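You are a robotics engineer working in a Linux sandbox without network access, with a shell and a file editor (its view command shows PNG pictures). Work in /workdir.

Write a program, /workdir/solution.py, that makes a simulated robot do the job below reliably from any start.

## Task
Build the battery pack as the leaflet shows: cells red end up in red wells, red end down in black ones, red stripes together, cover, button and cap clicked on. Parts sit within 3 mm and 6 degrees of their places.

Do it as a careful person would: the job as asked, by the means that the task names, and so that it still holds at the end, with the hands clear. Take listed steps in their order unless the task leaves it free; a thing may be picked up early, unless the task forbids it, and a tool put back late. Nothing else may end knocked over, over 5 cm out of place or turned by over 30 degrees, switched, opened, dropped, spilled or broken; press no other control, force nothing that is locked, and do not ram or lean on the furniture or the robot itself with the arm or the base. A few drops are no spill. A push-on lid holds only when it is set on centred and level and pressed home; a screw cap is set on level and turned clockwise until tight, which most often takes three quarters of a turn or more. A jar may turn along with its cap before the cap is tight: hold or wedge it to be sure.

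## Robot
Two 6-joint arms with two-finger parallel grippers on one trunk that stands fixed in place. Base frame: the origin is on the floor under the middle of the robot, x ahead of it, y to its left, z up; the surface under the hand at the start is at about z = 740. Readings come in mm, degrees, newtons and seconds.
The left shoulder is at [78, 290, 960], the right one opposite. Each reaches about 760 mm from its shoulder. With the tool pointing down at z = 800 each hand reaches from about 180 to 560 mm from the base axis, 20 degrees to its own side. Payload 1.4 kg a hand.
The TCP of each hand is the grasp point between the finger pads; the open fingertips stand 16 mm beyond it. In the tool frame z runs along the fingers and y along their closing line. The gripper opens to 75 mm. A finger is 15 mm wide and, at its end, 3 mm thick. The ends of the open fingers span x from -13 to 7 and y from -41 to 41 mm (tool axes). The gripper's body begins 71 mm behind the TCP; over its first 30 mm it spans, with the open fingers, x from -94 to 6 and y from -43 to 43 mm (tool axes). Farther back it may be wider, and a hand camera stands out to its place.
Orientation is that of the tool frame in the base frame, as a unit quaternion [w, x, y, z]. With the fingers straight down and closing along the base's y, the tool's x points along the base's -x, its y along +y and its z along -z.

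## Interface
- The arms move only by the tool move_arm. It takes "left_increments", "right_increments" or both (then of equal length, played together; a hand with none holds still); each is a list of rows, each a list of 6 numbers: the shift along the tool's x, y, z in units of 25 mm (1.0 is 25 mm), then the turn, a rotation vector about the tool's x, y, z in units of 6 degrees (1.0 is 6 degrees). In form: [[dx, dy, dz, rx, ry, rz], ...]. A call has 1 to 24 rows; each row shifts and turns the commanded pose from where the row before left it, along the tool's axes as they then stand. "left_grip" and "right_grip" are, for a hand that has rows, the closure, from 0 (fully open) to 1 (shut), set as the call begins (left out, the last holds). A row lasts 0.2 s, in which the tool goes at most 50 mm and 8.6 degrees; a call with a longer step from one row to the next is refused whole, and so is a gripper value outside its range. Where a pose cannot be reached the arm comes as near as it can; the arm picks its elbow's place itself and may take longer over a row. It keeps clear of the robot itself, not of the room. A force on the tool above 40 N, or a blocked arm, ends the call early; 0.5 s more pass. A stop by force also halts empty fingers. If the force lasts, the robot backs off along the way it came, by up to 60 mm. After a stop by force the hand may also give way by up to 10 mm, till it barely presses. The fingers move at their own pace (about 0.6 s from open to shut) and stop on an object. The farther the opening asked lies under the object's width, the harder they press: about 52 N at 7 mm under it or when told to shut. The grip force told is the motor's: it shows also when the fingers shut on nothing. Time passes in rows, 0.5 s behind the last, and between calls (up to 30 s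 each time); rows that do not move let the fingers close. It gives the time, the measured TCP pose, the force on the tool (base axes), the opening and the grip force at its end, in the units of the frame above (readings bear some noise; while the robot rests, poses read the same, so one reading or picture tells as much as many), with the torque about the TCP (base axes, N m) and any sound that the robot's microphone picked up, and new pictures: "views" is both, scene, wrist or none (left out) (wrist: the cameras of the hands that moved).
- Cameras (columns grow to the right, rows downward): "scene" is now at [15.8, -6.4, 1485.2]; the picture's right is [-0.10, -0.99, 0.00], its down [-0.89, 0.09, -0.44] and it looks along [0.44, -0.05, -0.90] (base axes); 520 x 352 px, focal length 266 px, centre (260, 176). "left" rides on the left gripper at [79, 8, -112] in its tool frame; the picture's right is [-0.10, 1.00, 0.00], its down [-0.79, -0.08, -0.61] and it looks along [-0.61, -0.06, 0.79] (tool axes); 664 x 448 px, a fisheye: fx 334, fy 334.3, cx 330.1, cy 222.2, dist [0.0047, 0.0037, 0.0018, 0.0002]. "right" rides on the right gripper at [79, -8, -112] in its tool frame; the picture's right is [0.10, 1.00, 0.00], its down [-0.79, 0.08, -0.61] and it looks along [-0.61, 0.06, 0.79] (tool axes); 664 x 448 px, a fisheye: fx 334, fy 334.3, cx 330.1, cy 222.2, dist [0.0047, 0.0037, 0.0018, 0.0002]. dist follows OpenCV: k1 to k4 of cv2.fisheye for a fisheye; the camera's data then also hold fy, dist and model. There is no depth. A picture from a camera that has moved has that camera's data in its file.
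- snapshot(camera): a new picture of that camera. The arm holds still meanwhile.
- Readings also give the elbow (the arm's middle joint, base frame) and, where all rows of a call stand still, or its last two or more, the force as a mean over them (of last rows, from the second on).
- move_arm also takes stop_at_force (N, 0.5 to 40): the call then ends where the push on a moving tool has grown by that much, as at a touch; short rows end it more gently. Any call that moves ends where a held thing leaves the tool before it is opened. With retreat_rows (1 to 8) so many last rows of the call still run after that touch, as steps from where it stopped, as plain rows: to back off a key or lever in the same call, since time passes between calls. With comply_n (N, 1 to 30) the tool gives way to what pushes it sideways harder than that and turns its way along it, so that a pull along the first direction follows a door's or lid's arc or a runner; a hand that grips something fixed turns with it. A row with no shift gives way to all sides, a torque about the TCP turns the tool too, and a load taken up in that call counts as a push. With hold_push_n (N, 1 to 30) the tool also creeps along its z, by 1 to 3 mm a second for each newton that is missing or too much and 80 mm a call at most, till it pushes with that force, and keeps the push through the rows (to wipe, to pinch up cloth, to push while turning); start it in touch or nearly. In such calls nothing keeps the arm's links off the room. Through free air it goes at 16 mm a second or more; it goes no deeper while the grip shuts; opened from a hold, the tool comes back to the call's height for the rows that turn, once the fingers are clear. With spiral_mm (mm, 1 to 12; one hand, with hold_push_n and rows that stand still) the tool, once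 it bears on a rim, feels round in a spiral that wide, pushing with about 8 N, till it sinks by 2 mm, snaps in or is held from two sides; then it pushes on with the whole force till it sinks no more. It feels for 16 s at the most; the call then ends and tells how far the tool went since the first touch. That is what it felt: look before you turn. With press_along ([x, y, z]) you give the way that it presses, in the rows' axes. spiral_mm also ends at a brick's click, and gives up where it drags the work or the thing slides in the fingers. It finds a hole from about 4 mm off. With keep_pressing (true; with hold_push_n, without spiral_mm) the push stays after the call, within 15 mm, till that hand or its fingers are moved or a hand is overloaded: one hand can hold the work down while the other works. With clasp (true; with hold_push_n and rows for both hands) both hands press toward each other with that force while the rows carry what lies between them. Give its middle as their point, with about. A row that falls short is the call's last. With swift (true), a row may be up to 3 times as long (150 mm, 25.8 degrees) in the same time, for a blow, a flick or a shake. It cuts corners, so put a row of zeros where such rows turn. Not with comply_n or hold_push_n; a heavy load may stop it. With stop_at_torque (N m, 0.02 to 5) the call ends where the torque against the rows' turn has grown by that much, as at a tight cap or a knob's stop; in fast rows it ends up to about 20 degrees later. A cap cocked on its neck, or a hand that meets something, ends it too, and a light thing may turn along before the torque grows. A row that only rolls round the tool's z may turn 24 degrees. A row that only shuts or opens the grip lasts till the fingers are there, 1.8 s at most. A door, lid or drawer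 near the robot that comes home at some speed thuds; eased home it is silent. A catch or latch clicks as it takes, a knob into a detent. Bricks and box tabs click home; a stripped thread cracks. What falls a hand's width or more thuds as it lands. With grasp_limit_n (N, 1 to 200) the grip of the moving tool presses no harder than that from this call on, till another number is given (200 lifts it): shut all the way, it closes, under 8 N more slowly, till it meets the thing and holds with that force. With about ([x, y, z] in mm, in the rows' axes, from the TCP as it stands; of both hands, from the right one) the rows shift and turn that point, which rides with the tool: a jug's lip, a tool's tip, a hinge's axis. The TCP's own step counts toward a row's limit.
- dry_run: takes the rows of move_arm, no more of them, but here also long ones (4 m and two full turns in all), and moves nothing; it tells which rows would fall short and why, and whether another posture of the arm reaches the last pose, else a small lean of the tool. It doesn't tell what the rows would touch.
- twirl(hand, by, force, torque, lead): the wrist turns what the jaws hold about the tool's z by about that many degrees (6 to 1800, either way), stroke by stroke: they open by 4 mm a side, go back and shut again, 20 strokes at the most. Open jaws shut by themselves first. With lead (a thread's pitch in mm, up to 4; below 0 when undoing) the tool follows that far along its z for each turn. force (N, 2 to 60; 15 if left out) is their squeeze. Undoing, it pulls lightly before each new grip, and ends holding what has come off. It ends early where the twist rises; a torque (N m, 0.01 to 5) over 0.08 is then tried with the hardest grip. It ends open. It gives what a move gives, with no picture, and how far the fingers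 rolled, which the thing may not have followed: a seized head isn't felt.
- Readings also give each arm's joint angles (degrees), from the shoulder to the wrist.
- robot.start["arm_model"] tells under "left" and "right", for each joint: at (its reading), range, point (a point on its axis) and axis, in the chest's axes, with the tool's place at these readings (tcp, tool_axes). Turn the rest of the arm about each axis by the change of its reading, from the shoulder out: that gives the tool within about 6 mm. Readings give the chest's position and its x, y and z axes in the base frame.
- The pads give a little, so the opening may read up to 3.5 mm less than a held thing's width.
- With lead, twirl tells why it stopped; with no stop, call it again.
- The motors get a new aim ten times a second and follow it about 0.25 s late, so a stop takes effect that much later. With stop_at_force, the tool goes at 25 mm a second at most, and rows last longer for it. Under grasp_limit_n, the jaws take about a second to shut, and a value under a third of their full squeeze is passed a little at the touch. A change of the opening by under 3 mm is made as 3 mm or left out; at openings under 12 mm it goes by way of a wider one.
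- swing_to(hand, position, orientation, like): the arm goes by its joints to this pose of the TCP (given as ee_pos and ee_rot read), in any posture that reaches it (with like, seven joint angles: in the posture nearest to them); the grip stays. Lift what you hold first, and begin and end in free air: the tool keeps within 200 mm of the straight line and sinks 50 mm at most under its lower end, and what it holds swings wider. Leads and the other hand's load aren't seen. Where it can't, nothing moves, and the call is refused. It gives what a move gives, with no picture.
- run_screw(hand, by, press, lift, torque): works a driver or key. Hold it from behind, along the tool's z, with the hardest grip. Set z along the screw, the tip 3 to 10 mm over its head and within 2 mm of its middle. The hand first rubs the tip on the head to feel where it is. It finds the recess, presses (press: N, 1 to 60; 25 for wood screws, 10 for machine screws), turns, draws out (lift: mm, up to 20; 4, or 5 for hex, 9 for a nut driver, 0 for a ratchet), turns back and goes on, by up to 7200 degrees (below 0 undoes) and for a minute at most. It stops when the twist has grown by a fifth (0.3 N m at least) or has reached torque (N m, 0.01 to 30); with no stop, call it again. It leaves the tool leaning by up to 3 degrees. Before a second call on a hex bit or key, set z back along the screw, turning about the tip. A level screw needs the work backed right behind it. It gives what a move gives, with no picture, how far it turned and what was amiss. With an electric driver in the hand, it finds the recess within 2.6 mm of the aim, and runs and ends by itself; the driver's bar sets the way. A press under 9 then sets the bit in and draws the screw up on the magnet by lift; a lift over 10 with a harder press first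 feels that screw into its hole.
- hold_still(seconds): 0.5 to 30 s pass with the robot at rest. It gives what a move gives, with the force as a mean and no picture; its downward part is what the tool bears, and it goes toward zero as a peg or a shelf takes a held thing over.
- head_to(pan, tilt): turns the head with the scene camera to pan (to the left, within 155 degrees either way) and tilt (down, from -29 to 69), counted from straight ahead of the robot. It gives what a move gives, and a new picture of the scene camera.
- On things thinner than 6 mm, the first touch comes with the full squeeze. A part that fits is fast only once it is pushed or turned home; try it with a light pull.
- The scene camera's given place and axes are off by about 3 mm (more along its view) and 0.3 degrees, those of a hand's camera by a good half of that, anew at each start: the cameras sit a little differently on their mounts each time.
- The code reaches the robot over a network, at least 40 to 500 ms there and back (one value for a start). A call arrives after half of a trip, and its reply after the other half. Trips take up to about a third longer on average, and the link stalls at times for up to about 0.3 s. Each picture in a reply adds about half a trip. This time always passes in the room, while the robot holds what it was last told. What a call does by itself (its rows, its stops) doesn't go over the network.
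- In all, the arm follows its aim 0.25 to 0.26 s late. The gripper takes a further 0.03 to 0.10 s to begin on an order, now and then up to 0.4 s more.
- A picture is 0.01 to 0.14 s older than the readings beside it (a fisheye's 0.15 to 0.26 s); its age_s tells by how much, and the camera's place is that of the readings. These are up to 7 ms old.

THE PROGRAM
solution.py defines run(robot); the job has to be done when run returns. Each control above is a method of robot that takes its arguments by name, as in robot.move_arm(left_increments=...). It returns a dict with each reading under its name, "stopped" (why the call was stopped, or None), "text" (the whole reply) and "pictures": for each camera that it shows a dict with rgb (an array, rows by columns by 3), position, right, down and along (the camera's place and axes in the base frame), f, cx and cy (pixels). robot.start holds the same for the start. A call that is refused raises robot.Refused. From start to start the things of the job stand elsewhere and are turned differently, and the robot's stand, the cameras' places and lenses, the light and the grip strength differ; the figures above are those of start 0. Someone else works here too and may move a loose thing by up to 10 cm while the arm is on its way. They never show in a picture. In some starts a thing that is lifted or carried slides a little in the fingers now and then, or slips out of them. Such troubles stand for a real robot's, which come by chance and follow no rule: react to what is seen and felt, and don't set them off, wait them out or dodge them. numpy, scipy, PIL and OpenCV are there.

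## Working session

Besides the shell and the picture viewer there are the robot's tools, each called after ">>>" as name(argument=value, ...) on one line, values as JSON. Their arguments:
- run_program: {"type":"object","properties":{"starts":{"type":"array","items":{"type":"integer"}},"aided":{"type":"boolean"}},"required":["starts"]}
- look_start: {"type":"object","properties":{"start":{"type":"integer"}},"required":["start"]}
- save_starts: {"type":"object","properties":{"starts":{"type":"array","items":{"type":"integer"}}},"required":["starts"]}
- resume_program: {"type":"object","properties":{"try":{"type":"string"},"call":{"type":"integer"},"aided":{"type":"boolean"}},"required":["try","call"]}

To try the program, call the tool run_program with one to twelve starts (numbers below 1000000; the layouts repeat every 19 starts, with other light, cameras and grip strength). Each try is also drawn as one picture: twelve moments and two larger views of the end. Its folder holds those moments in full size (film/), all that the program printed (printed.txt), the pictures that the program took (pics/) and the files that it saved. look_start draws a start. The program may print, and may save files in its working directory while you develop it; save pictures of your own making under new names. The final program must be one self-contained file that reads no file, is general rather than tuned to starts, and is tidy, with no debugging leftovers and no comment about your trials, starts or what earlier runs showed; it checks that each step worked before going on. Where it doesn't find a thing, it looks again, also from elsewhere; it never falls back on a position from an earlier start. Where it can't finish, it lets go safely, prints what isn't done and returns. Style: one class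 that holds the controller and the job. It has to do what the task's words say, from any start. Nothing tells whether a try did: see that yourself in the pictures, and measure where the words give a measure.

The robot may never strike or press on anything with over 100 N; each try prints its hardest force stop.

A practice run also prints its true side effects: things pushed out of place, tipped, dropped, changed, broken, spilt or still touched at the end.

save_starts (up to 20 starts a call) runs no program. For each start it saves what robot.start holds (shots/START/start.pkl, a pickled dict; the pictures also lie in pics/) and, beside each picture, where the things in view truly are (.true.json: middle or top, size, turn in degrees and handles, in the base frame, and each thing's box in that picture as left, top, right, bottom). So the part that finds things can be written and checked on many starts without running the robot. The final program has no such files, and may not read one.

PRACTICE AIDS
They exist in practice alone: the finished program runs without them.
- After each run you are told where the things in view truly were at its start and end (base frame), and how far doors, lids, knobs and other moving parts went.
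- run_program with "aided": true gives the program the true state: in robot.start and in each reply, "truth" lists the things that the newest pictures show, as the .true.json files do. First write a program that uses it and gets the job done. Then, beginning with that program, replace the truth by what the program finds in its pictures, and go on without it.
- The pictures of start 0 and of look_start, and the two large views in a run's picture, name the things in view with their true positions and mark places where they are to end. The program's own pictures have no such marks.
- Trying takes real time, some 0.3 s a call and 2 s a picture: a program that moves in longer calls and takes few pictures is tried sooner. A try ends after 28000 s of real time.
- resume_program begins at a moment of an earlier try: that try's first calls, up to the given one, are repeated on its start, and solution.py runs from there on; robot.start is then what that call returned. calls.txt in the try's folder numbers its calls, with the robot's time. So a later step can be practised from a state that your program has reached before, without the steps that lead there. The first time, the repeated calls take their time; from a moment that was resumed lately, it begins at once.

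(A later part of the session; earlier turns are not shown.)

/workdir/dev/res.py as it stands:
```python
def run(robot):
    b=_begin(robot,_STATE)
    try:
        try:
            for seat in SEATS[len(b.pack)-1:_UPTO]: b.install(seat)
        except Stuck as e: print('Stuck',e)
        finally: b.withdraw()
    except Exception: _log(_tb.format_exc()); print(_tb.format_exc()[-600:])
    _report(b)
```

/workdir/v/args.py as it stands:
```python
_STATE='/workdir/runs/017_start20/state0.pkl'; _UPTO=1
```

```bash
cd /workdir && ls && wc -l src/*.py && cat build.sh res.sh lg.sh
```

```text
004_start12_V.pkl
004_start12_W.pkl
004_start5_V.pkl
004_start5_W.pkl
W.pkl
__pycache__
ba.py
body.py
body2.py
body3.py
build.sh
cal.py
cal2.py
crop.py
crops.py
dev
dg.py
dims.json
dims.py
em.py
explib.py
fing.py
ft.py
fv.py
gv.py
jl.py
joint.py
kin.py
lag.py
lag2.py
leaf.py
lg.sh
lib.py
m.py
meas.py
par.sh
pd.py
pics
pt.py
rect.py
res.sh
rib.py
runs
rv.py
shots
solution.py
src
src_v1
src_v2
src_v3
st.py
start0
t.py
t1.py
t2.py
t3.py
t4.py
top.py
top2.py
tri.py
truth.py
v
    97 src/a_geom.py
   125 src/b_solid.py
    85 src/c_parts.py
   205 src/d_vision.py
   106 src/e_arm.py
   268 src/f_find.py
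   148 src/g_paths.py
   329 src/h_plan.py
   335 src/k_robot.py
   290 src/l_job.py
  1988 total
#!/bin/bash
# usage: build.sh [dev files...]  -> solution.py
cd /workdir; cat src/*.py "$@" > solution.py; python -m py_compile solution.py && wc -l solution.py
#!/bin/bash
# res.sh RUN_START SEAT UPTO [extra dev files] : builds a resuming solution, prints the call number
cd /workdir; d=$(python -c "from rv import *; print(rundir('$1'))"); n=$(python -c "from rv import *; print(state('$1',$2)['n'])")
echo "_STATE='$d/state$2.pkl'; _UPTO=$3" > v/args.py; shift 3
./build.sh dev/log.py v/args.py dev/res.py "$@"; echo $d call $n; sed -n "$((n-1)),$((n+2))p" $d/calls.txt | cut -c1-100
#!/bin/bash
# lg.sh RUN START [from-seat] : main events
f=$(ls -d runs/$(printf %03d $1)_start$2)/log.txt
sed -n "/== seat ${3:-0} /,\$p" $f | grep -E "TAKE|DRAG|TOP|sits|PRESS|SLID|lower|push|press|SOUND|SETB|STOP|SET D|search|NOT|FAIL|END|Error|jaws 0" | cut -c1-170 | sed 's/  */ /g'
```

```bash
cd /workdir && cat src/l_job.py
```

```text
    # ------------------------------------------------------------ taking and setting down

    def take(self, part, move):
        """Grasps a loose part and lifts it."""
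        hand, grasp, part.pose = move.hand, move.grasp, move.taken
        met, _ = stages(grasp, part.pose, move.skew)
        self.attempt, self.focus = (hand, met), part.pose[:3, 3]
        view = self.go_to(hand, met @ shift(z=-BACK_OFF), move.opening)
        for back, cov in ((20, spread(1.5, 1.5, 0.5, 0.7, 0.7, 2)), (0, spread(0.7, 0.7, 0.3, 0.3, 0.3, 1))):
            gone = [part] * (self.refit(part, [view], cov) is False) + self.gone([view])
            if gone:
                self.loose = [t for t in self.loose if t not in gone]
                self.attempt, self.focus = self.attempt if part in gone else None, gone[0].pose[:3, 3]
                raise Setback(f"the {gone[0].model.name} is not where it was")
            met, shut = stages(grasp, part.pose, move.skew)
            self.approach(hand, met @ shift(z=-back), 6 + back / 4, look=back > 0)
            view = self.look(hand) if back else None
        if length(self.tool(hand)[:3, 3] - met[:3, 3]) > 3:
            self.glide(hand, met, step=2)
        miss = twist_between(np.eye(4), inv(met) @ self.tool(hand))
        if length(miss[:3]) < 6:
            self.set_jaws(hand, 0)
        self.loose.remove(part)
        if not -4.5 < self.opening(hand) - grasp.width < 2.5:
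            self.set_jaws(hand, move.opening)
            self.glide(hand, met @ shift(z=-BACK_OFF), step=12)
            raise Setback(f"the jaws missed the {part.model.name}")
        miss = moved(np.eye(4), miss * (1, 0, 1, 0, 1, 0))
        in_tool = inv(grasp.held @ miss)
        self.arms[hand].held = Record(model=part.model, grasp=grasp, gripped=in_tool, in_tool=in_tool)
        self.glide(hand, shut @ miss, shift(z=move.lift) @ shut @ miss, look=True)
        self.look(hand)

    def let_go(self, hand, opening):
        """Eases off and opens the jaws."""
        self.arms[hand].held = None
        self.push(hand, np.zeros((1, 3)))
        self.set_jaws(hand, opening)

    def set_down(self, hand, left):
        """Sets the held part down on the board at a given pose."""
        held = self.arms[hand].held
        met, shut = stages(held.grasp, left)
        rest = shut @ inv(held.grasp.held)
        self.attempt, self.focus = (hand, met), left[:3, 3]
        self.go_to(hand, shift(z=22) @ rest @ inv(held.in_tool))
        self.glide(hand, shift(z=-2.5) @ rest @ inv(held.in_tool), step=5)
        self.let_go(hand, held.grasp.opening)
        met = self.tool(hand) @ inv(shut) @ met
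        self.glide(hand, met, met @ shift(z=-BACK_OFF), step=10, look=True)
        part = thing(held.model, left)
        self.loose.append(part)
        if self.refit(part, [self.look(hand)], spread(3, 3, 0.5, 1, 1, 4)) is False:
            self.loose.remove(part)
            raise Setback(f"the {part.model.name} did not stay as it was set down")

    def put_aside(self, hand):
        """Sets the held part down wherever there is room."""
        held = self.arms[hand].held
        spots = free_spots(self.bench.pose, self.obstacles(), np.hypot(*held.model.high[:2]))
        places, costs = resting_places(held.model, spots)
        tools = np.array([stages(held.grasp, place)[0] for place in places])
        costs = costs + barred_cost(hand, tools, self.barred)
        costs += posture_cost(hand, self.arms[hand].calibration, tools, held.grasp.opening, np.full(len(tools), LIFT))
        for k in np.argsort(costs)[:np.isfinite(costs).sum()]:
            if np.isfinite(crowding_cost(tools[k, None], held.grasp.opening, self.obstacles(), 1.5)):
                return self.set_down(hand, places[k])
        raise Stuck(f"there is no room to set the {held.model.name} down")

    def drag(self, cradle, move):
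        """Draws the cradle along with the fingertips in one of its wells, then seeks it anew."""
        hand, in_cradle = move.hand, inv(cradle.pose) @ move.tool
        self.attempt, self.focus = (hand, move.tool), cradle.pose[:3, 3] + move.way
        if self.refit(cradle, [self.go_to(hand, shift(z=BACK_OFF) @ move.tool, 0)], spread(1.5, 1.5, 0.5, 0.7, 0.7, 2)) is not False:
            tool = cradle.pose @ in_cradle
            self.approach(hand, shift(z=15) @ tool, 8)
            self.look(hand)
            for way in (1.5 * unit(move.way), move.way + 4 * unit(move.way)):
                self.glide(hand, pose(way) @ tool, step=3)
            self.push(hand, np.zeros((1, 3)))
            self.glide(hand, shift(z=BACK_OFF) @ self.tool(hand), step=10)
        self.loose.remove(cradle)
        self.search_near(self.focus)

    # ------------------------------------------------------------ putting parts into the pack

    def place_of(self, seat, view=None):
        """Where a seat is now; with a view, after a new measurement of what it sits on."""
        base = next(t for t in self.pack if t.model is seat.base)
        if view and self.refit(base, [view], spread(0.7, 0.7, 0.2, 0.1, 0.1, 0.5)):
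            frame = base.pose @ inv(base.seat.place @ base.way_round)
            frame = shift(*frame[:2, 3], self.bench.pose[2, 3]) @ turn("z", heading(frame[:3, 0]))
            for t in self.pack:
                t.pose = frame @ t.seat.place @ t.way_round
        return self.pack[0].pose @ seat.place

    def height_over(self, hand, seat):
        """How far the held part's middle is above where it belongs."""
        carried = self.tool(hand) @ self.arms[hand].held.in_tool
        return (apply(carried, seat.part.middle) - apply(self.place_of(seat), seat.part.middle))[2]

    def lower(self, hand, seat, aim):
        """Lowers the held part toward its seat in short stretches, as far as it goes. Tells whether it is down."""
        height = self.height_over(hand, seat)
        while True:
            goal = max(height - 16, seat.drop - 3)
            self.glide(hand, aim(height - 2), aim(goal), step=3, look=True)
            self.look(hand)
            height = self.height_over(hand, seat)
            if height > goal + 7 or goal <= seat.drop - 3:
                return height < seat.drop + min(0.55 * seat.rise, 3.5)

    def check_hold(self, hand, tool):
        """A part that has slid in the fingers goes on only if they hold it as before and can follow it to its seat."""
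        held, opening = self.arms[hand].held, self.opening(hand)
        if length(twist_between(inv(held.grasp.held), held.in_tool)[3:]) > 6 or opening < held.grasp.width - 4.5:
            cost = posture_cost(hand, self.arms[hand].calibration, tool[None], opening, np.full(1, HOVER))
            if opening < held.grasp.width - 4.5 or np.isinf(cost + crowding_cost(tool[None], opening, self.obstacles(), -3)):
                raise Setback(f"the {held.model.name} has slid too far")

    def work_in(self, hand, seat, way_round):
        """Brings the held part down into its seat. Where it lands on the rim, it feels round, then aims anew."""
        held, offset = self.arms[hand].held, OFFSETS[0]

        def aim(height, aside=0.0):
            return pose(offset + height * UP + aside * self.pack[0].pose[:3, 0]) @ self.place_of(seat) @ way_round @ inv(held.in_tool)

        self.attempt = hand, aim(seat.drop)
        self.check_hold(hand, aim(seat.drop))
        self.place_of(seat, self.go_to(hand, aim(seat.rise + HOVER, seat.aside)))
        self.check_hold(hand, aim(seat.drop))
        for offset in OFFSETS:
            self.approach(hand, aim(seat.rise + 5, seat.aside), 4)
            self.place_of(seat, self.look(hand))
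            if self.lower(hand, seat, aim):
                return
            height = self.height_over(hand, seat)
            self.push(hand, SPIRAL - 3 * UP, aim(height))
            if self.height_over(hand, seat) < min(height, seat.rise) - 1 and self.lower(hand, seat, aim):
                return
            self.glide(hand, aim(seat.rise + 10), step=8)
        raise Setback(f"the {seat.part.name} does not go in")

    def press_home(self, hand):
        """Bears down, harder each time, until the part clicks."""
        for most in (15, 24, 30):
            if not self.clicked:
                self.push(hand, -np.outer([*np.linspace(4, most, 5), most, most, most, most / 2, 2], UP))

    def press_on(self, part):
        """Presses a part home with shut fingertips."""
        touch = plan_touch(apply(part.pose, [part.seat.press]), 3, self.obstacles(part), self.calibrations(), self.barred)
        if np.isinf(touch.cost):
            raise Setback(f"the {part.model.name} is out of reach")
        hand, tool = self.attempt = touch.hand, touch.tool
        self.go_to(hand, shift(z=LIFT) @ tool, 0)
        self.glide(hand, shift(z=-1) @ tool, step=4)
        self.press_home(hand)
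        self.glide(hand, shift(z=BACK_OFF) @ tool, step=10)

    def sits(self, part, view):
        """Whether a part is seen in its place. In doubt, a picture from elsewhere decides."""
        views, middle = [view], pose(part.model.middle)
        for slack, doubt in ((0.8, 1), (1, 2.5)):
            self.place_of(part.seat, view)
            shown = self.refit(part, views, spread(1, 1, 2, 1.5, 1.5, 1.5) * doubt ** 2)
            error = twist_between(self.place_of(part.seat) @ part.way_round @ middle, part.pose @ middle)
            if shown and max(length(error[:2]) / 2.5, abs(error[2]) / 2.5, length(error[3:5 + (part.model is not CELL)]) / 4.5) < slack:
                return True
            if slack < 1:
                view = self.look_at(apply(part.pose, part.model.middle), 220, unlike=views) or view
                views.append(view)
        if not shown:
            self.loose.remove(part)
        return False

    def insert(self, seat, move):
        """Works the held part into its seat, lets go, and checks that it sits or has clicked on."""
        hand, held = move.hand, self.arms[move.hand].held
        way_round = inv(shift(z=seat.drop) @ self.place_of(seat)) @ move.left
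        self.focus, self.clicked = move.left[:3, 3], False
        self.work_in(hand, seat, way_round)
        if seat.press and length(apply(inv(held.in_tool), PADS)[:2]) < 15:
            self.press_home(hand)
        self.let_go(hand, held.grasp.width + SNUG)
        self.glide(hand, self.tool(hand) @ shift(z=-BACK_OFF), step=10, look=True)
        part = thing(seat.part, self.place_of(seat) @ way_round, seat=seat, way_round=way_round)
        self.loose.append(part)
        view = self.look(hand)
        if not (seat.press and self.clicked or self.sits(part, view)):
            raise Setback(f"the {seat.part.name} does not sit in its place")
        if seat.press and not self.clicked:
            self.press_on(part)
        if seat.press and not self.clicked:
            self.unclicked = part
            raise Setback(f"the {seat.part.name} did not click")
        part.pose = self.place_of(seat) @ way_round
        self.loose.remove(part)
        self.pack.append(part)

    # ------------------------------------------------------------ the job

    def plan(self, seat, goal):
        """The part that is easiest to bring to a seat, with its first move. One that lies loose on the pack comes first."""
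        parts = [t for t in self.loose if t.model is seat.part]
        on_pack = [t for t in parts if (abs(apply(inv(self.pack[0].pose) @ t.pose, t.model.middle)) < TRAY.high + (5, 5, 200)).all()]
        alike = [t for t in parts if t.pose[2, 2] * goal.pose[2, 2] > 0.5]
        for some, cramped in ((on_pack, True), (alike, False), (parts, False), (parts, True)):
            plans = [(part, plan_moves(part, goal, self.obstacles(part), self.bench.pose, self.calibrations(), self.barred,
                                       max(LIFT, (seat.rise + 8) * (part in on_pack)), cramped)) for part in some]
            if any(moves for _, moves in plans):
                return min(((part, moves[0]) for part, moves in plans if moves), key=lambda plan: plan[1].cost)
        return None, None

    def advance(self, seat):
        """Makes the next move toward filling a seat. Tells whether it is filled."""
        goal = Record(pose=shift(z=seat.drop) @ self.place_of(seat), rise=seat.rise - seat.drop)
        only = next((t for t in self.loose if t.model is seat.part), None)
        if only and seat.part is BUTTON:
            self.find_top(only)
        part, move = self.plan(seat, goal)
        cost = move.cost if move else np.inf
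        if only and seat.part is CRADLE and cost > 2 * STOP_COST:
            drag = plan_drag(only, goal, self.obstacles(only), self.bench.pose, self.calibrations(), self.barred)
            if drag and drag.cost < cost:
                self.drag(only, drag)
                return False
        if move is None:
            raise Setback(f"no {seat.part.name} can be taken")
        self.take(part, move)
        if move.seats:
            self.insert(seat, move)
        else:
            self.set_down(move.hand, move.left)
        return move.seats

    def recover(self):
        """Empties the hands and finds what is missing."""
        for hand, arm in self.arms.items():
            if arm.held:
                self.put_aside(hand)
        self.search_near(self.focus)
        if self.missing():
            self.search_everywhere()

    def install(self, seat):
        """Brings a part to its seat, and tries in other ways after each setback."""
        troubled = False
        for _ in range(12):
            try:
                self.attempt = None
                if troubled:
                    self.recover()
                troubled = False
                if self.advance(seat):
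                    return
            except Setback:
                troubled = True
                self.barred += [self.attempt] if self.attempt else []
        raise Stuck(f"the {seat.part.name} could not be put in its place")

    def withdraw(self):
        """Sets down whatever is held, and takes both arms aside."""
        for hand, arm in self.arms.items():
            for _ in range(3):
                try:
                    if arm.held:
                        self.put_aside(hand)
                except (Setback, Stuck):
                    self.barred += [self.attempt] if self.attempt else []
            if arm.held:
                self.let_go(hand, arm.held.grasp.opening)
        for hand, arm in self.arms.items():
            if not arm.parked:
                self.park(hand)

    def build(self):
        try:
            self.find_furniture()
            self.search_everywhere()
            for seat in SEATS:
                self.install(seat)
        except Stuck as stuck:
            print(f"Stopped: {stuck}. Not in place:", ", ".join(seat.part.name for seat in SEATS[len(self.pack[1:]):]))
        finally:
            self.withdraw()


def run(robot):
    PackBuilder(robot).build()
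```

```bash
cd /workdir && cat src/k_robot.py
```

```text
# ---------------------------------------------------------------- the controller

UNMODELLED = spread(0.6, 0.6, 0.6, 0.2, 0.2, 0.2)
PARKED = np.array([-25.0, -22, 122, 78, 90, -25])
PADS = (0, 0, TIP - 4)  # where the fingers bear on a part
PAD_POINTS = [(x, 0, TIP - z) for x in (-6, 0, 6) for z in (0, 5, 10)]
SPIRAL = np.vstack([apply(turn("z", 60 * np.arange(22)), (1, 0, 0)) * np.linspace(0.6, 2.8, 22)[:, None], np.zeros((2, 3))])
OFFSETS = apply(turn("z", [0, 0, 0, 120, 240, 60, 180, 300]), (1, 0, 0)) * np.c_[[0, 0, 1.3, 1.3, 1.3, 2.3, 2.3, 2.3]]


class Setback(Exception):
    """A step has failed; it may be tried in another way."""


class Stuck(Exception):
    """The job cannot go on."""


class PackBuilder:
    def __init__(self, robot):
        self.robot, self.reading = robot, robot.start
        self.arms = {hand: Record(command=self.read_pose(hand), droop=np.zeros(6), friction=FRICTION, bias=np.zeros(3),
                                  parked=False, held=None, calibration=UNCALIBRATED,
                                  cov=np.diag(CALIBRATION_SIGMA ** 2), sightings=[], nudge=np.eye(4),
                                  mount=inv(self.read_pose(hand)) @ make_view(robot.start["pictures"][hand]).pose,
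                                  gain=np.ones(3, np.float32))
                     for hand in HANDS}
        self.bench, self.fixtures, self.furniture, self.pack, self.loose = None, None, [], [], []
        self.attempt, self.barred = None, []  # the hand and tool pose that are being tried, and those that have failed
        self.focus = None  # where a missing part is sought first
        self.clicked, self.unclicked = False, None  # whether a click was heard, and the part that sat but gave none

    # ------------------------------------------------------------ readings

    def order(self, control, **arguments):
        """Calls one of the robot's controls, keeps its readings and listens for a click."""
        reply = getattr(self.robot, control)(**arguments)
        self.clicked |= any(sound in str(reply.get("heard")) for sound in ("snap", "click"))
        self.reading = reply if "clock" in reply else self.reading
        return reply

    def read_pose(self, hand):
        w, *vector = self.reading[hand + "_ee_rot"]
        return pose(self.reading[hand + "_ee_pos"], Rotation.from_quat([*vector, w]).as_matrix())

    def joints(self, hand):
        return joints_for(hand, self.read_pose(hand))

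    def opening(self, hand):
        return max(0.0, self.reading[hand + "_width"])

    def tool(self, hand):
        """The true pose of the tool."""
        return true_tool(hand, self.arms[hand].calibration, self.joints(hand)) @ self.arms[hand].nudge

    def joints_to(self, hand, tool):
        return readings_for(hand, self.arms[hand].calibration, tool @ inv(self.arms[hand].nudge))

    def calibrations(self):
        return {hand: arm.calibration for hand, arm in self.arms.items()}

    def things(self, *but):
        return [t for t in self.furniture + self.pack + self.loose if t not in but]

    def obstacles(self, *but):
        return self.things(*but) + [self.fixtures]

    # ------------------------------------------------------------ moving

    def play(self, commands, opening=None, look=False):
        """Sends joint angles, one set for each row, to one hand or both. Tells whether all rows ran."""
        rows = {}
        for hand, joints in commands.items():
            last, rows[hand] = self.arms[hand].command, []
            for T in tool_at(hand, joints):
                for step in line_between(last, T, 48, 8.3):
                    rows[hand].append((twist_between(np.eye(4), inv(last) @ step) / np.repeat([25, 6], 3), step))
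                    last = step
        count = max(map(len, rows.values())) + 2 * look
        for first in range(0, count, 24):
            arguments = {"views": "wrist" if look and first + 24 >= count else "none"}
            for hand, all_rows in rows.items():
                some = (all_rows + [(np.zeros(6), all_rows[-1][1])] * count)[first:min(first + 24, count)]
                arguments[hand + "_increments"] = [row.round(6).tolist() for row, _ in some]
                self.arms[hand].command = some[-1][1]
                if opening is not None:
                    arguments[hand + "_grip"] = float(np.clip(1 - opening / 75, 0, 1))
            stopped = self.order("move_arm", **arguments)["stopped"]
            if stopped:
                for hand in commands:
                    self.focus = self.tool(hand)[:3, 3]
                    self.anchor(hand)
                    if "left the tool" in stopped and self.arms[hand].held:
                        self.lose(hand)
                return False
        return True

    def anchor(self, hand):
        """Makes the arm's present pose its commanded one."""
        self.arms[hand].command = self.read_pose(hand)
        try:
            self.order("swing_to", hand=hand, position=self.reading[hand + "_ee_pos"],
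                       orientation=self.reading[hand + "_ee_rot"], like=self.reading[hand + "_joint angles"])
        except self.robot.Refused:
            pass

    def follow(self, hand, joints, opening=None, look=False):
        """Leads the joints through the given angles, each ahead of its droop and friction, and learns both."""
        arm = self.arms[hand]
        leads = [np.clip((joints_for(hand, arm.command) - arm.droop - self.joints(hand)) / arm.friction, -1, 1)]
        for change in np.diff(np.vstack([self.joints(hand), joints]), axis=0):
            leads.append(np.clip(leads[-1] + change / 0.08, -1, 1))
        arm.parked = False
        done = self.play({hand: joints + arm.droop + arm.friction * leads[1:]}, opening, look)
        miss, error = self.read_pose(hand)[:3, 3] - tool_at(hand, joints[-1])[:3, 3], joints[-1] - self.joints(hand)
        if done and length(miss) < 7 and miss[2] < 2.5:
            arm.droop = np.clip(arm.droop + 0.12 * error, -0.8, 0.8)
            arm.friction = np.clip(arm.friction + 0.05 * error * leads[-1], 0.4 * FRICTION, 2 * FRICTION)
        return done

    def glide(self, hand, *tools, step=8, opening=None, look=False):
        """Moves the tool in straight lines through the given poses."""
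        poses = [line_between(a, b, step, step / 2) for a, b in zip((self.tool(hand), *tools), tools)]
        return self.follow(hand, self.joints_to(hand, pose(self.arms[hand].bias) @ np.vstack(poses)), opening, look)

    def approach(self, hand, tool, step, look=True):
        """Glides toward the work through free air. What the tool clearly misses by is made up for until it travels on."""
        arm = self.arms[hand]
        self.glide(hand, tool, step=step, look=look)
        miss = (self.tool(hand) - tool)[:3, 3]
        arm.bias = np.clip(arm.bias - unit(miss) * max(0, length(miss) - 1.2), -4, 4)

    def push(self, hand, forces, tool=None):
        """Bears on what the fingers touch with one force for each row, by commanding the soft joints beyond it."""
        q = self.joints(hand) if tool is None else self.joints_to(hand, pose(self.arms[hand].bias) @ tool)
        frames = joint_frames(hand, q)
        beyond = np.degrees(torques(hand, frames, apply(frames[-1], PADS), forces) / STIFFNESS)
        self.play({hand: q + self.arms[hand].droop + beyond})

    def set_jaws(self, hand, opening):
        self.play({hand: joints_for(hand, self.arms[hand].command)[None]}, opening)

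    def travel(self, hand, joints, opening=None, look=False):
        """Goes through free air to the given joint angles, with the other arm out of the way. An empty hand keeps high."""
        arm, other = self.arms[hand], HANDS[hand == "left"]
        if not self.arms[other].parked and joints is not PARKED:
            self.park(other)
        arm.bias, width = np.zeros(3), max(self.opening(hand), opening or 0)
        cloud = np.vstack([hand_cloud(width), *([part_cloud(arm.held.model, arm.held.in_tool)] if arm.held else [])])
        lowest = self.bench.pose[2, 3] + (0 if arm.held else 95)
        for _ in range(3):
            path = find_path(hand, arm.calibration, self.joints(hand), joints, cloud, width, self.obstacles(), lowest)
            if self.follow(hand, paced(path), opening, look):
                if length(tool_at(hand, joints)[:3, 3] - self.read_pose(hand)[:3, 3]) < 12:
                    return True
                self.anchor(hand)
            if arm.held:
                self.look(hand)
        return False

    def go_to(self, hand, tool, opening=None):
        """Travels to a tool pose and looks."""
        if not self.travel(hand, self.joints_to(hand, tool), opening, look=True):
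            raise Setback("the arm did not get there")
        return self.look(hand)

    def park(self, hand):
        self.travel(hand, PARKED)
        self.arms[hand].parked = True

    # ------------------------------------------------------------ looking

    def picture(self, hand):
        pictures = self.reading["pictures"]
        return pictures.pop(hand) if hand in pictures else self.order("snapshot", camera=hand)["pictures"][hand]

    def find_mount(self, hand, picture):
        """The fingers in the picture tell how the camera sits on the hand."""
        arm, (*fingers, palm) = self.arms[hand], hand_things(np.eye(4), self.opening(hand))
        cov = spread(0.9, 0.9, 3, 0.03, 0.03, 0.03, axes=arm.mount)
        fit = fit_camera(make_view(picture, arm.mount), fingers, [palm], cov, reaches=(10, 6, 3))
        arm.mount = fit.pose if fit.support > 0.5 else arm.mount

    def look(self, hand):
        """A picture of the hand's camera. It tells the camera's true pose, and how a part lies in the fingers."""
        arm, q = self.arms[hand], self.joints(hand)
        view = make_view(self.picture(hand), self.tool(hand) @ arm.mount)
        view.blockers, view.gain = hand_things(self.tool(hand), self.opening(hand)), arm.gain
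        if arm.held:
            self.see_grip(hand, view)
        view = from_elsewhere(view, true_tool(hand, arm.calibration, q) @ arm.mount)
        motion = camera_motion(hand, arm.calibration, q, arm.mount)
        marks, strain = [self.bench, *self.pack], length(arm.command[:3, 3] - self.read_pose(hand)[:3, 3])
        unmodelled = UNMODELLED * max(1, strain / 6) ** 2
        fit = find_camera(view, marks, self.things(*marks), motion @ arm.cov @ motion.T + unmodelled)
        if fit.support > 0.55 and fit.count > 30:
            weight = np.linalg.inv(np.linalg.inv(fit.information + 1e-6 * np.eye(6)) + unmodelled)
            arm.sightings.append(Record(q=q, camera=fit.pose, weight=weight))
            arm.calibration, arm.cov = calibrate(hand, arm.calibration, arm.sightings, arm.mount)
            view = from_elsewhere(view, fit.pose)
        arm.nudge = inv(true_tool(hand, arm.calibration, q)) @ view.pose @ inv(arm.mount)
        balance(view, self.things())
        arm.gain = view.gain
        return view

    def lose(self, hand):
        name, self.arms[hand].held = self.arms[hand].held.model.name, None
        self.focus, self.attempt = self.tool(hand)[:3, 3], None
        raise Setback(f"the {name} slipped out")

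    def see_grip(self, hand, view):
        """Measures the held part's pose in the fingers: near to how it was gripped, unless the picture clearly says otherwise."""
        held, tool, others = self.arms[hand].held, self.tool(hand), self.things()
        lever = apply(tool @ held.in_tool, held.model.middle) - apply(tool, PADS)
        sunk, fit, slid = inv(tool) @ shift(z=-10) @ tool @ held.in_tool, None, False
        for start, scale, enough in ((held.gripped, 0.6, 0.72), (held.in_tool, 1.5, 0.72), (held.in_tool, 4, 0.6), (sunk, 5, 0)):
            cov = spread(scale, 0.3 * scale, 0.8 * scale, 0.6 * scale, 2.2 * scale, 0.6 * scale, axes=tool, lever=lever)
            trial = fit_things([thing(held.model, tool @ start)], [view], others, cov, True, (4, 3, 2))
            at_pads = distance_to(apply(tool, PAD_POINTS), [thing(held.model, trial.pose)], 10).min() < 2.5
            if fit is None or at_pads and trial.support > fit.support + 0.07:
                fit, slid = trial, fit is not None
            if fit.support > enough:
                break
        unseen = held.grasp.width < THIN and fit.support < 0.6 and presence(thing(held.model, fit.pose), view, others) < 0.4
        if unseen or self.opening(hand) < min(held.grasp.width - 4.5, 3):
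            self.lose(hand)
        if fit.support > 0.45:
            held.in_tool = moved(held.in_tool, twist_between(held.in_tool, inv(tool) @ fit.pose) * (1 if slid else 0.6))
            held.gripped = held.in_tool if slid else held.gripped
        view.blockers.append(thing(held.model, tool @ held.in_tool))

    def refit(self, part, views, cov):
        """Measures a part's pose anew. Tells whether the pictures show it there; None if it is hidden."""
        others = self.things(part)
        fit = fit_things([part], views, others, cov, True, (4, 3, 2))
        shares = [share for share in (presence(thing(part.model, fit.pose), view, others) for view in views) if share >= 0]
        share = np.mean(shares or 0.6)
        if fit.count < 25 and not shares:
            return None
        shown = bool(fit.support > (0.4 if share > 0.8 else 0.5 if share > 0.55 else 0.72))
        part.pose = fit.pose if shown else part.pose
        return shown

    def look_at(self, point, distance=300, hands=HANDS, unlike=(), side=None):
        """A picture of a point from where a hand gets easily: from a given side, or not from where the given views were taken."""
        options = []
        for hand in hands:
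            tools, cost = viewpoints(hand, self.arms[hand].mount, point, distance)
            q, eyes = self.joints_to(hand, tools), apply(tools, self.arms[hand].mount[:3, 3])
            cost = cost + np.maximum(0, -SIDE[hand] * point[1] / 40) + 2 * self.arms[hand].parked
            cost += 20 * (cast(self.furniture, point + 20 * UP, unit(eyes - point)).depth < distance)
            cost += 0 if side is None else (angle_between(eyes - point, side) / 6) ** 2
            for view in unlike:
                cost += 12 * np.exp(-(angle_between(eyes - point, view.pose[:3, 3] - point) / 20) ** 2)
            options += [(cost[k], hand, tools[k], q[k]) for k in np.flatnonzero((range_left(q) > 4) & (body_room(hand, q, 0) > 12))]
        for _, hand, tool, q in sorted(options, key=lambda option: option[0]):
            if clearance(tool, hand_cloud(0), self.obstacles()) > 25 and self.travel(hand, q, opening=0, look=True):
                return self.look(hand)
        return None

    # ------------------------------------------------------------ finding

    def find_furniture(self):
        """With both arms aside, the head camera finds the bench and the leaflet."""
        for hand in HANDS:
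            self.find_mount(hand, self.reading["pictures"].pop(hand))
        self.play({hand: np.linspace(self.joints(hand), PARKED, 9)[1:] for hand in HANDS})
        for hand in HANDS:
            self.anchor(hand)
            self.arms[hand].parked = True
        for pan, tilt in ((0, 62), (15, 55), (-15, 55), (0, 68), (0, 45)):
            view = make_view(self.order("head_to", pan=pan, tilt=tilt)["pictures"]["scene"])
            fit = find_bench(view, 740 + BOARD_HEIGHT)
            if fit.support > 0.6:
                break
        else:
            raise Stuck("the bench is not to be seen")
        self.bench, self.fixtures, self.focus = thing(BENCH, fit.pose), thing(FIXTURES, fit.pose), fit.pose[:3, 3]
        self.pack = [thing(TRAY, fit.pose, seat=TRAY_SEAT, way_round=np.eye(4))]
        self.furniture = [self.bench, thing(LEAFLET, find_leaflet(view, fit.pose).pose), thing(TRUNK, np.eye(4)),
                          *(thing(shape, fit.pose) for shape in (GROUND, STAND, SURROUNDINGS))]

    def missing(self):
        """The models of the parts whose whereabouts are not known."""
        wanted = [seat.part for seat in SEATS]
        for t in self.pack[1:] + self.loose + [arm.held for arm in self.arms.values() if arm.held]:
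            wanted.remove(t.model)
        return wanted

    def gone(self, views, within=330):
        """The loose parts that the views show to be no longer where they were."""
        def is_gone(part):
            near, others = [view for view in views if length(view.pose[:3, 3] - part.pose[:3, 3]) < within], self.things(part)
            shares = [share for share in (presence(part, view, others) for view in near) if share >= 0]
            return np.mean(shares or 1) < 0.45 and fit_things([part], near, others, UNMODELLED).support < 0.55

        return [part for part in self.loose if is_gone(part)]

    def search(self, views):
        """Forgets the parts that are gone and looks in the views for the missing ones, the large ones first."""
        gone = self.gone(views, 450)
        self.loose = [part for part in self.loose if part not in gone]
        for group, any_rest in (((COVER, CIRCUIT), False), ((COVER, CIRCUIT, CRADLE, CELL), False),
                                (None, False), (None, False), (None, True)):
            wanted = [shape for shape in self.missing() if group is None or shape in group]
            self.loose += find_parts(wanted, views, self.things(), self.bench.pose, any_rest) if wanted else []

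    def search_near(self, point):
        views = []
        while self.missing() and len(views) < 4:
            view = self.look_at(point * (1, 1, 0) + UP * self.bench.pose[2, 3], unlike=views)
            if view is None:
                break
            views.append(view)
            if len(views) > 1:
                self.search(views)

    def search_everywhere(self):
        """Pictures of the whole bench, each half by the hand on its side."""
        spots = ((70, -70), (110, -170), (280, -170), (430, -130), (380, 50), (230, 60), (60, 60))
        views = [self.look_at(apply(self.bench.pose, (-SIDE[hand] * x, y, 0)), hands=[hand]) for hand in HANDS for x, y in spots]
        self.search([view for view in views if view])


    def find_top(self, button):
        """The button's long faces are alike but for the ribs on its top. Turns its frame to the likeliest of them."""
        rolls = pose(BUTTON.middle) @ turn("y", np.arange(0, 360, 90)) @ pose(-BUTTON.middle)
        scores = np.full(4, np.nan)
        for corner in sorted((button.pose @ turn("y", np.arange(45, 360, 90)))[:, :3, 2], key=lambda corner: corner[0]):
            if corner[2] > -0.3 and not (scores > 3.2).any():
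                view = self.look_at(apply(button.pose, BUTTON.middle), 175, side=unit(corner * (1, 1, 0)) + UP)
                if view and self.refit(button, [view], spread(1.5, 1.5, 0.5, 0.7, 0.7, 2)):
                    scores = np.fmax(scores, [ribbing(thing(BUTTON, T), view, self.things(button)) for T in button.pose @ rolls])
        merit = np.nan_to_num(np.maximum(scores - 2.2, -1.2)) + (-3 if button is self.unclicked else 1.5, 0, -0.2, 0)
        button.pose, self.unclicked = button.pose @ rolls[merit.argmax()], None
```

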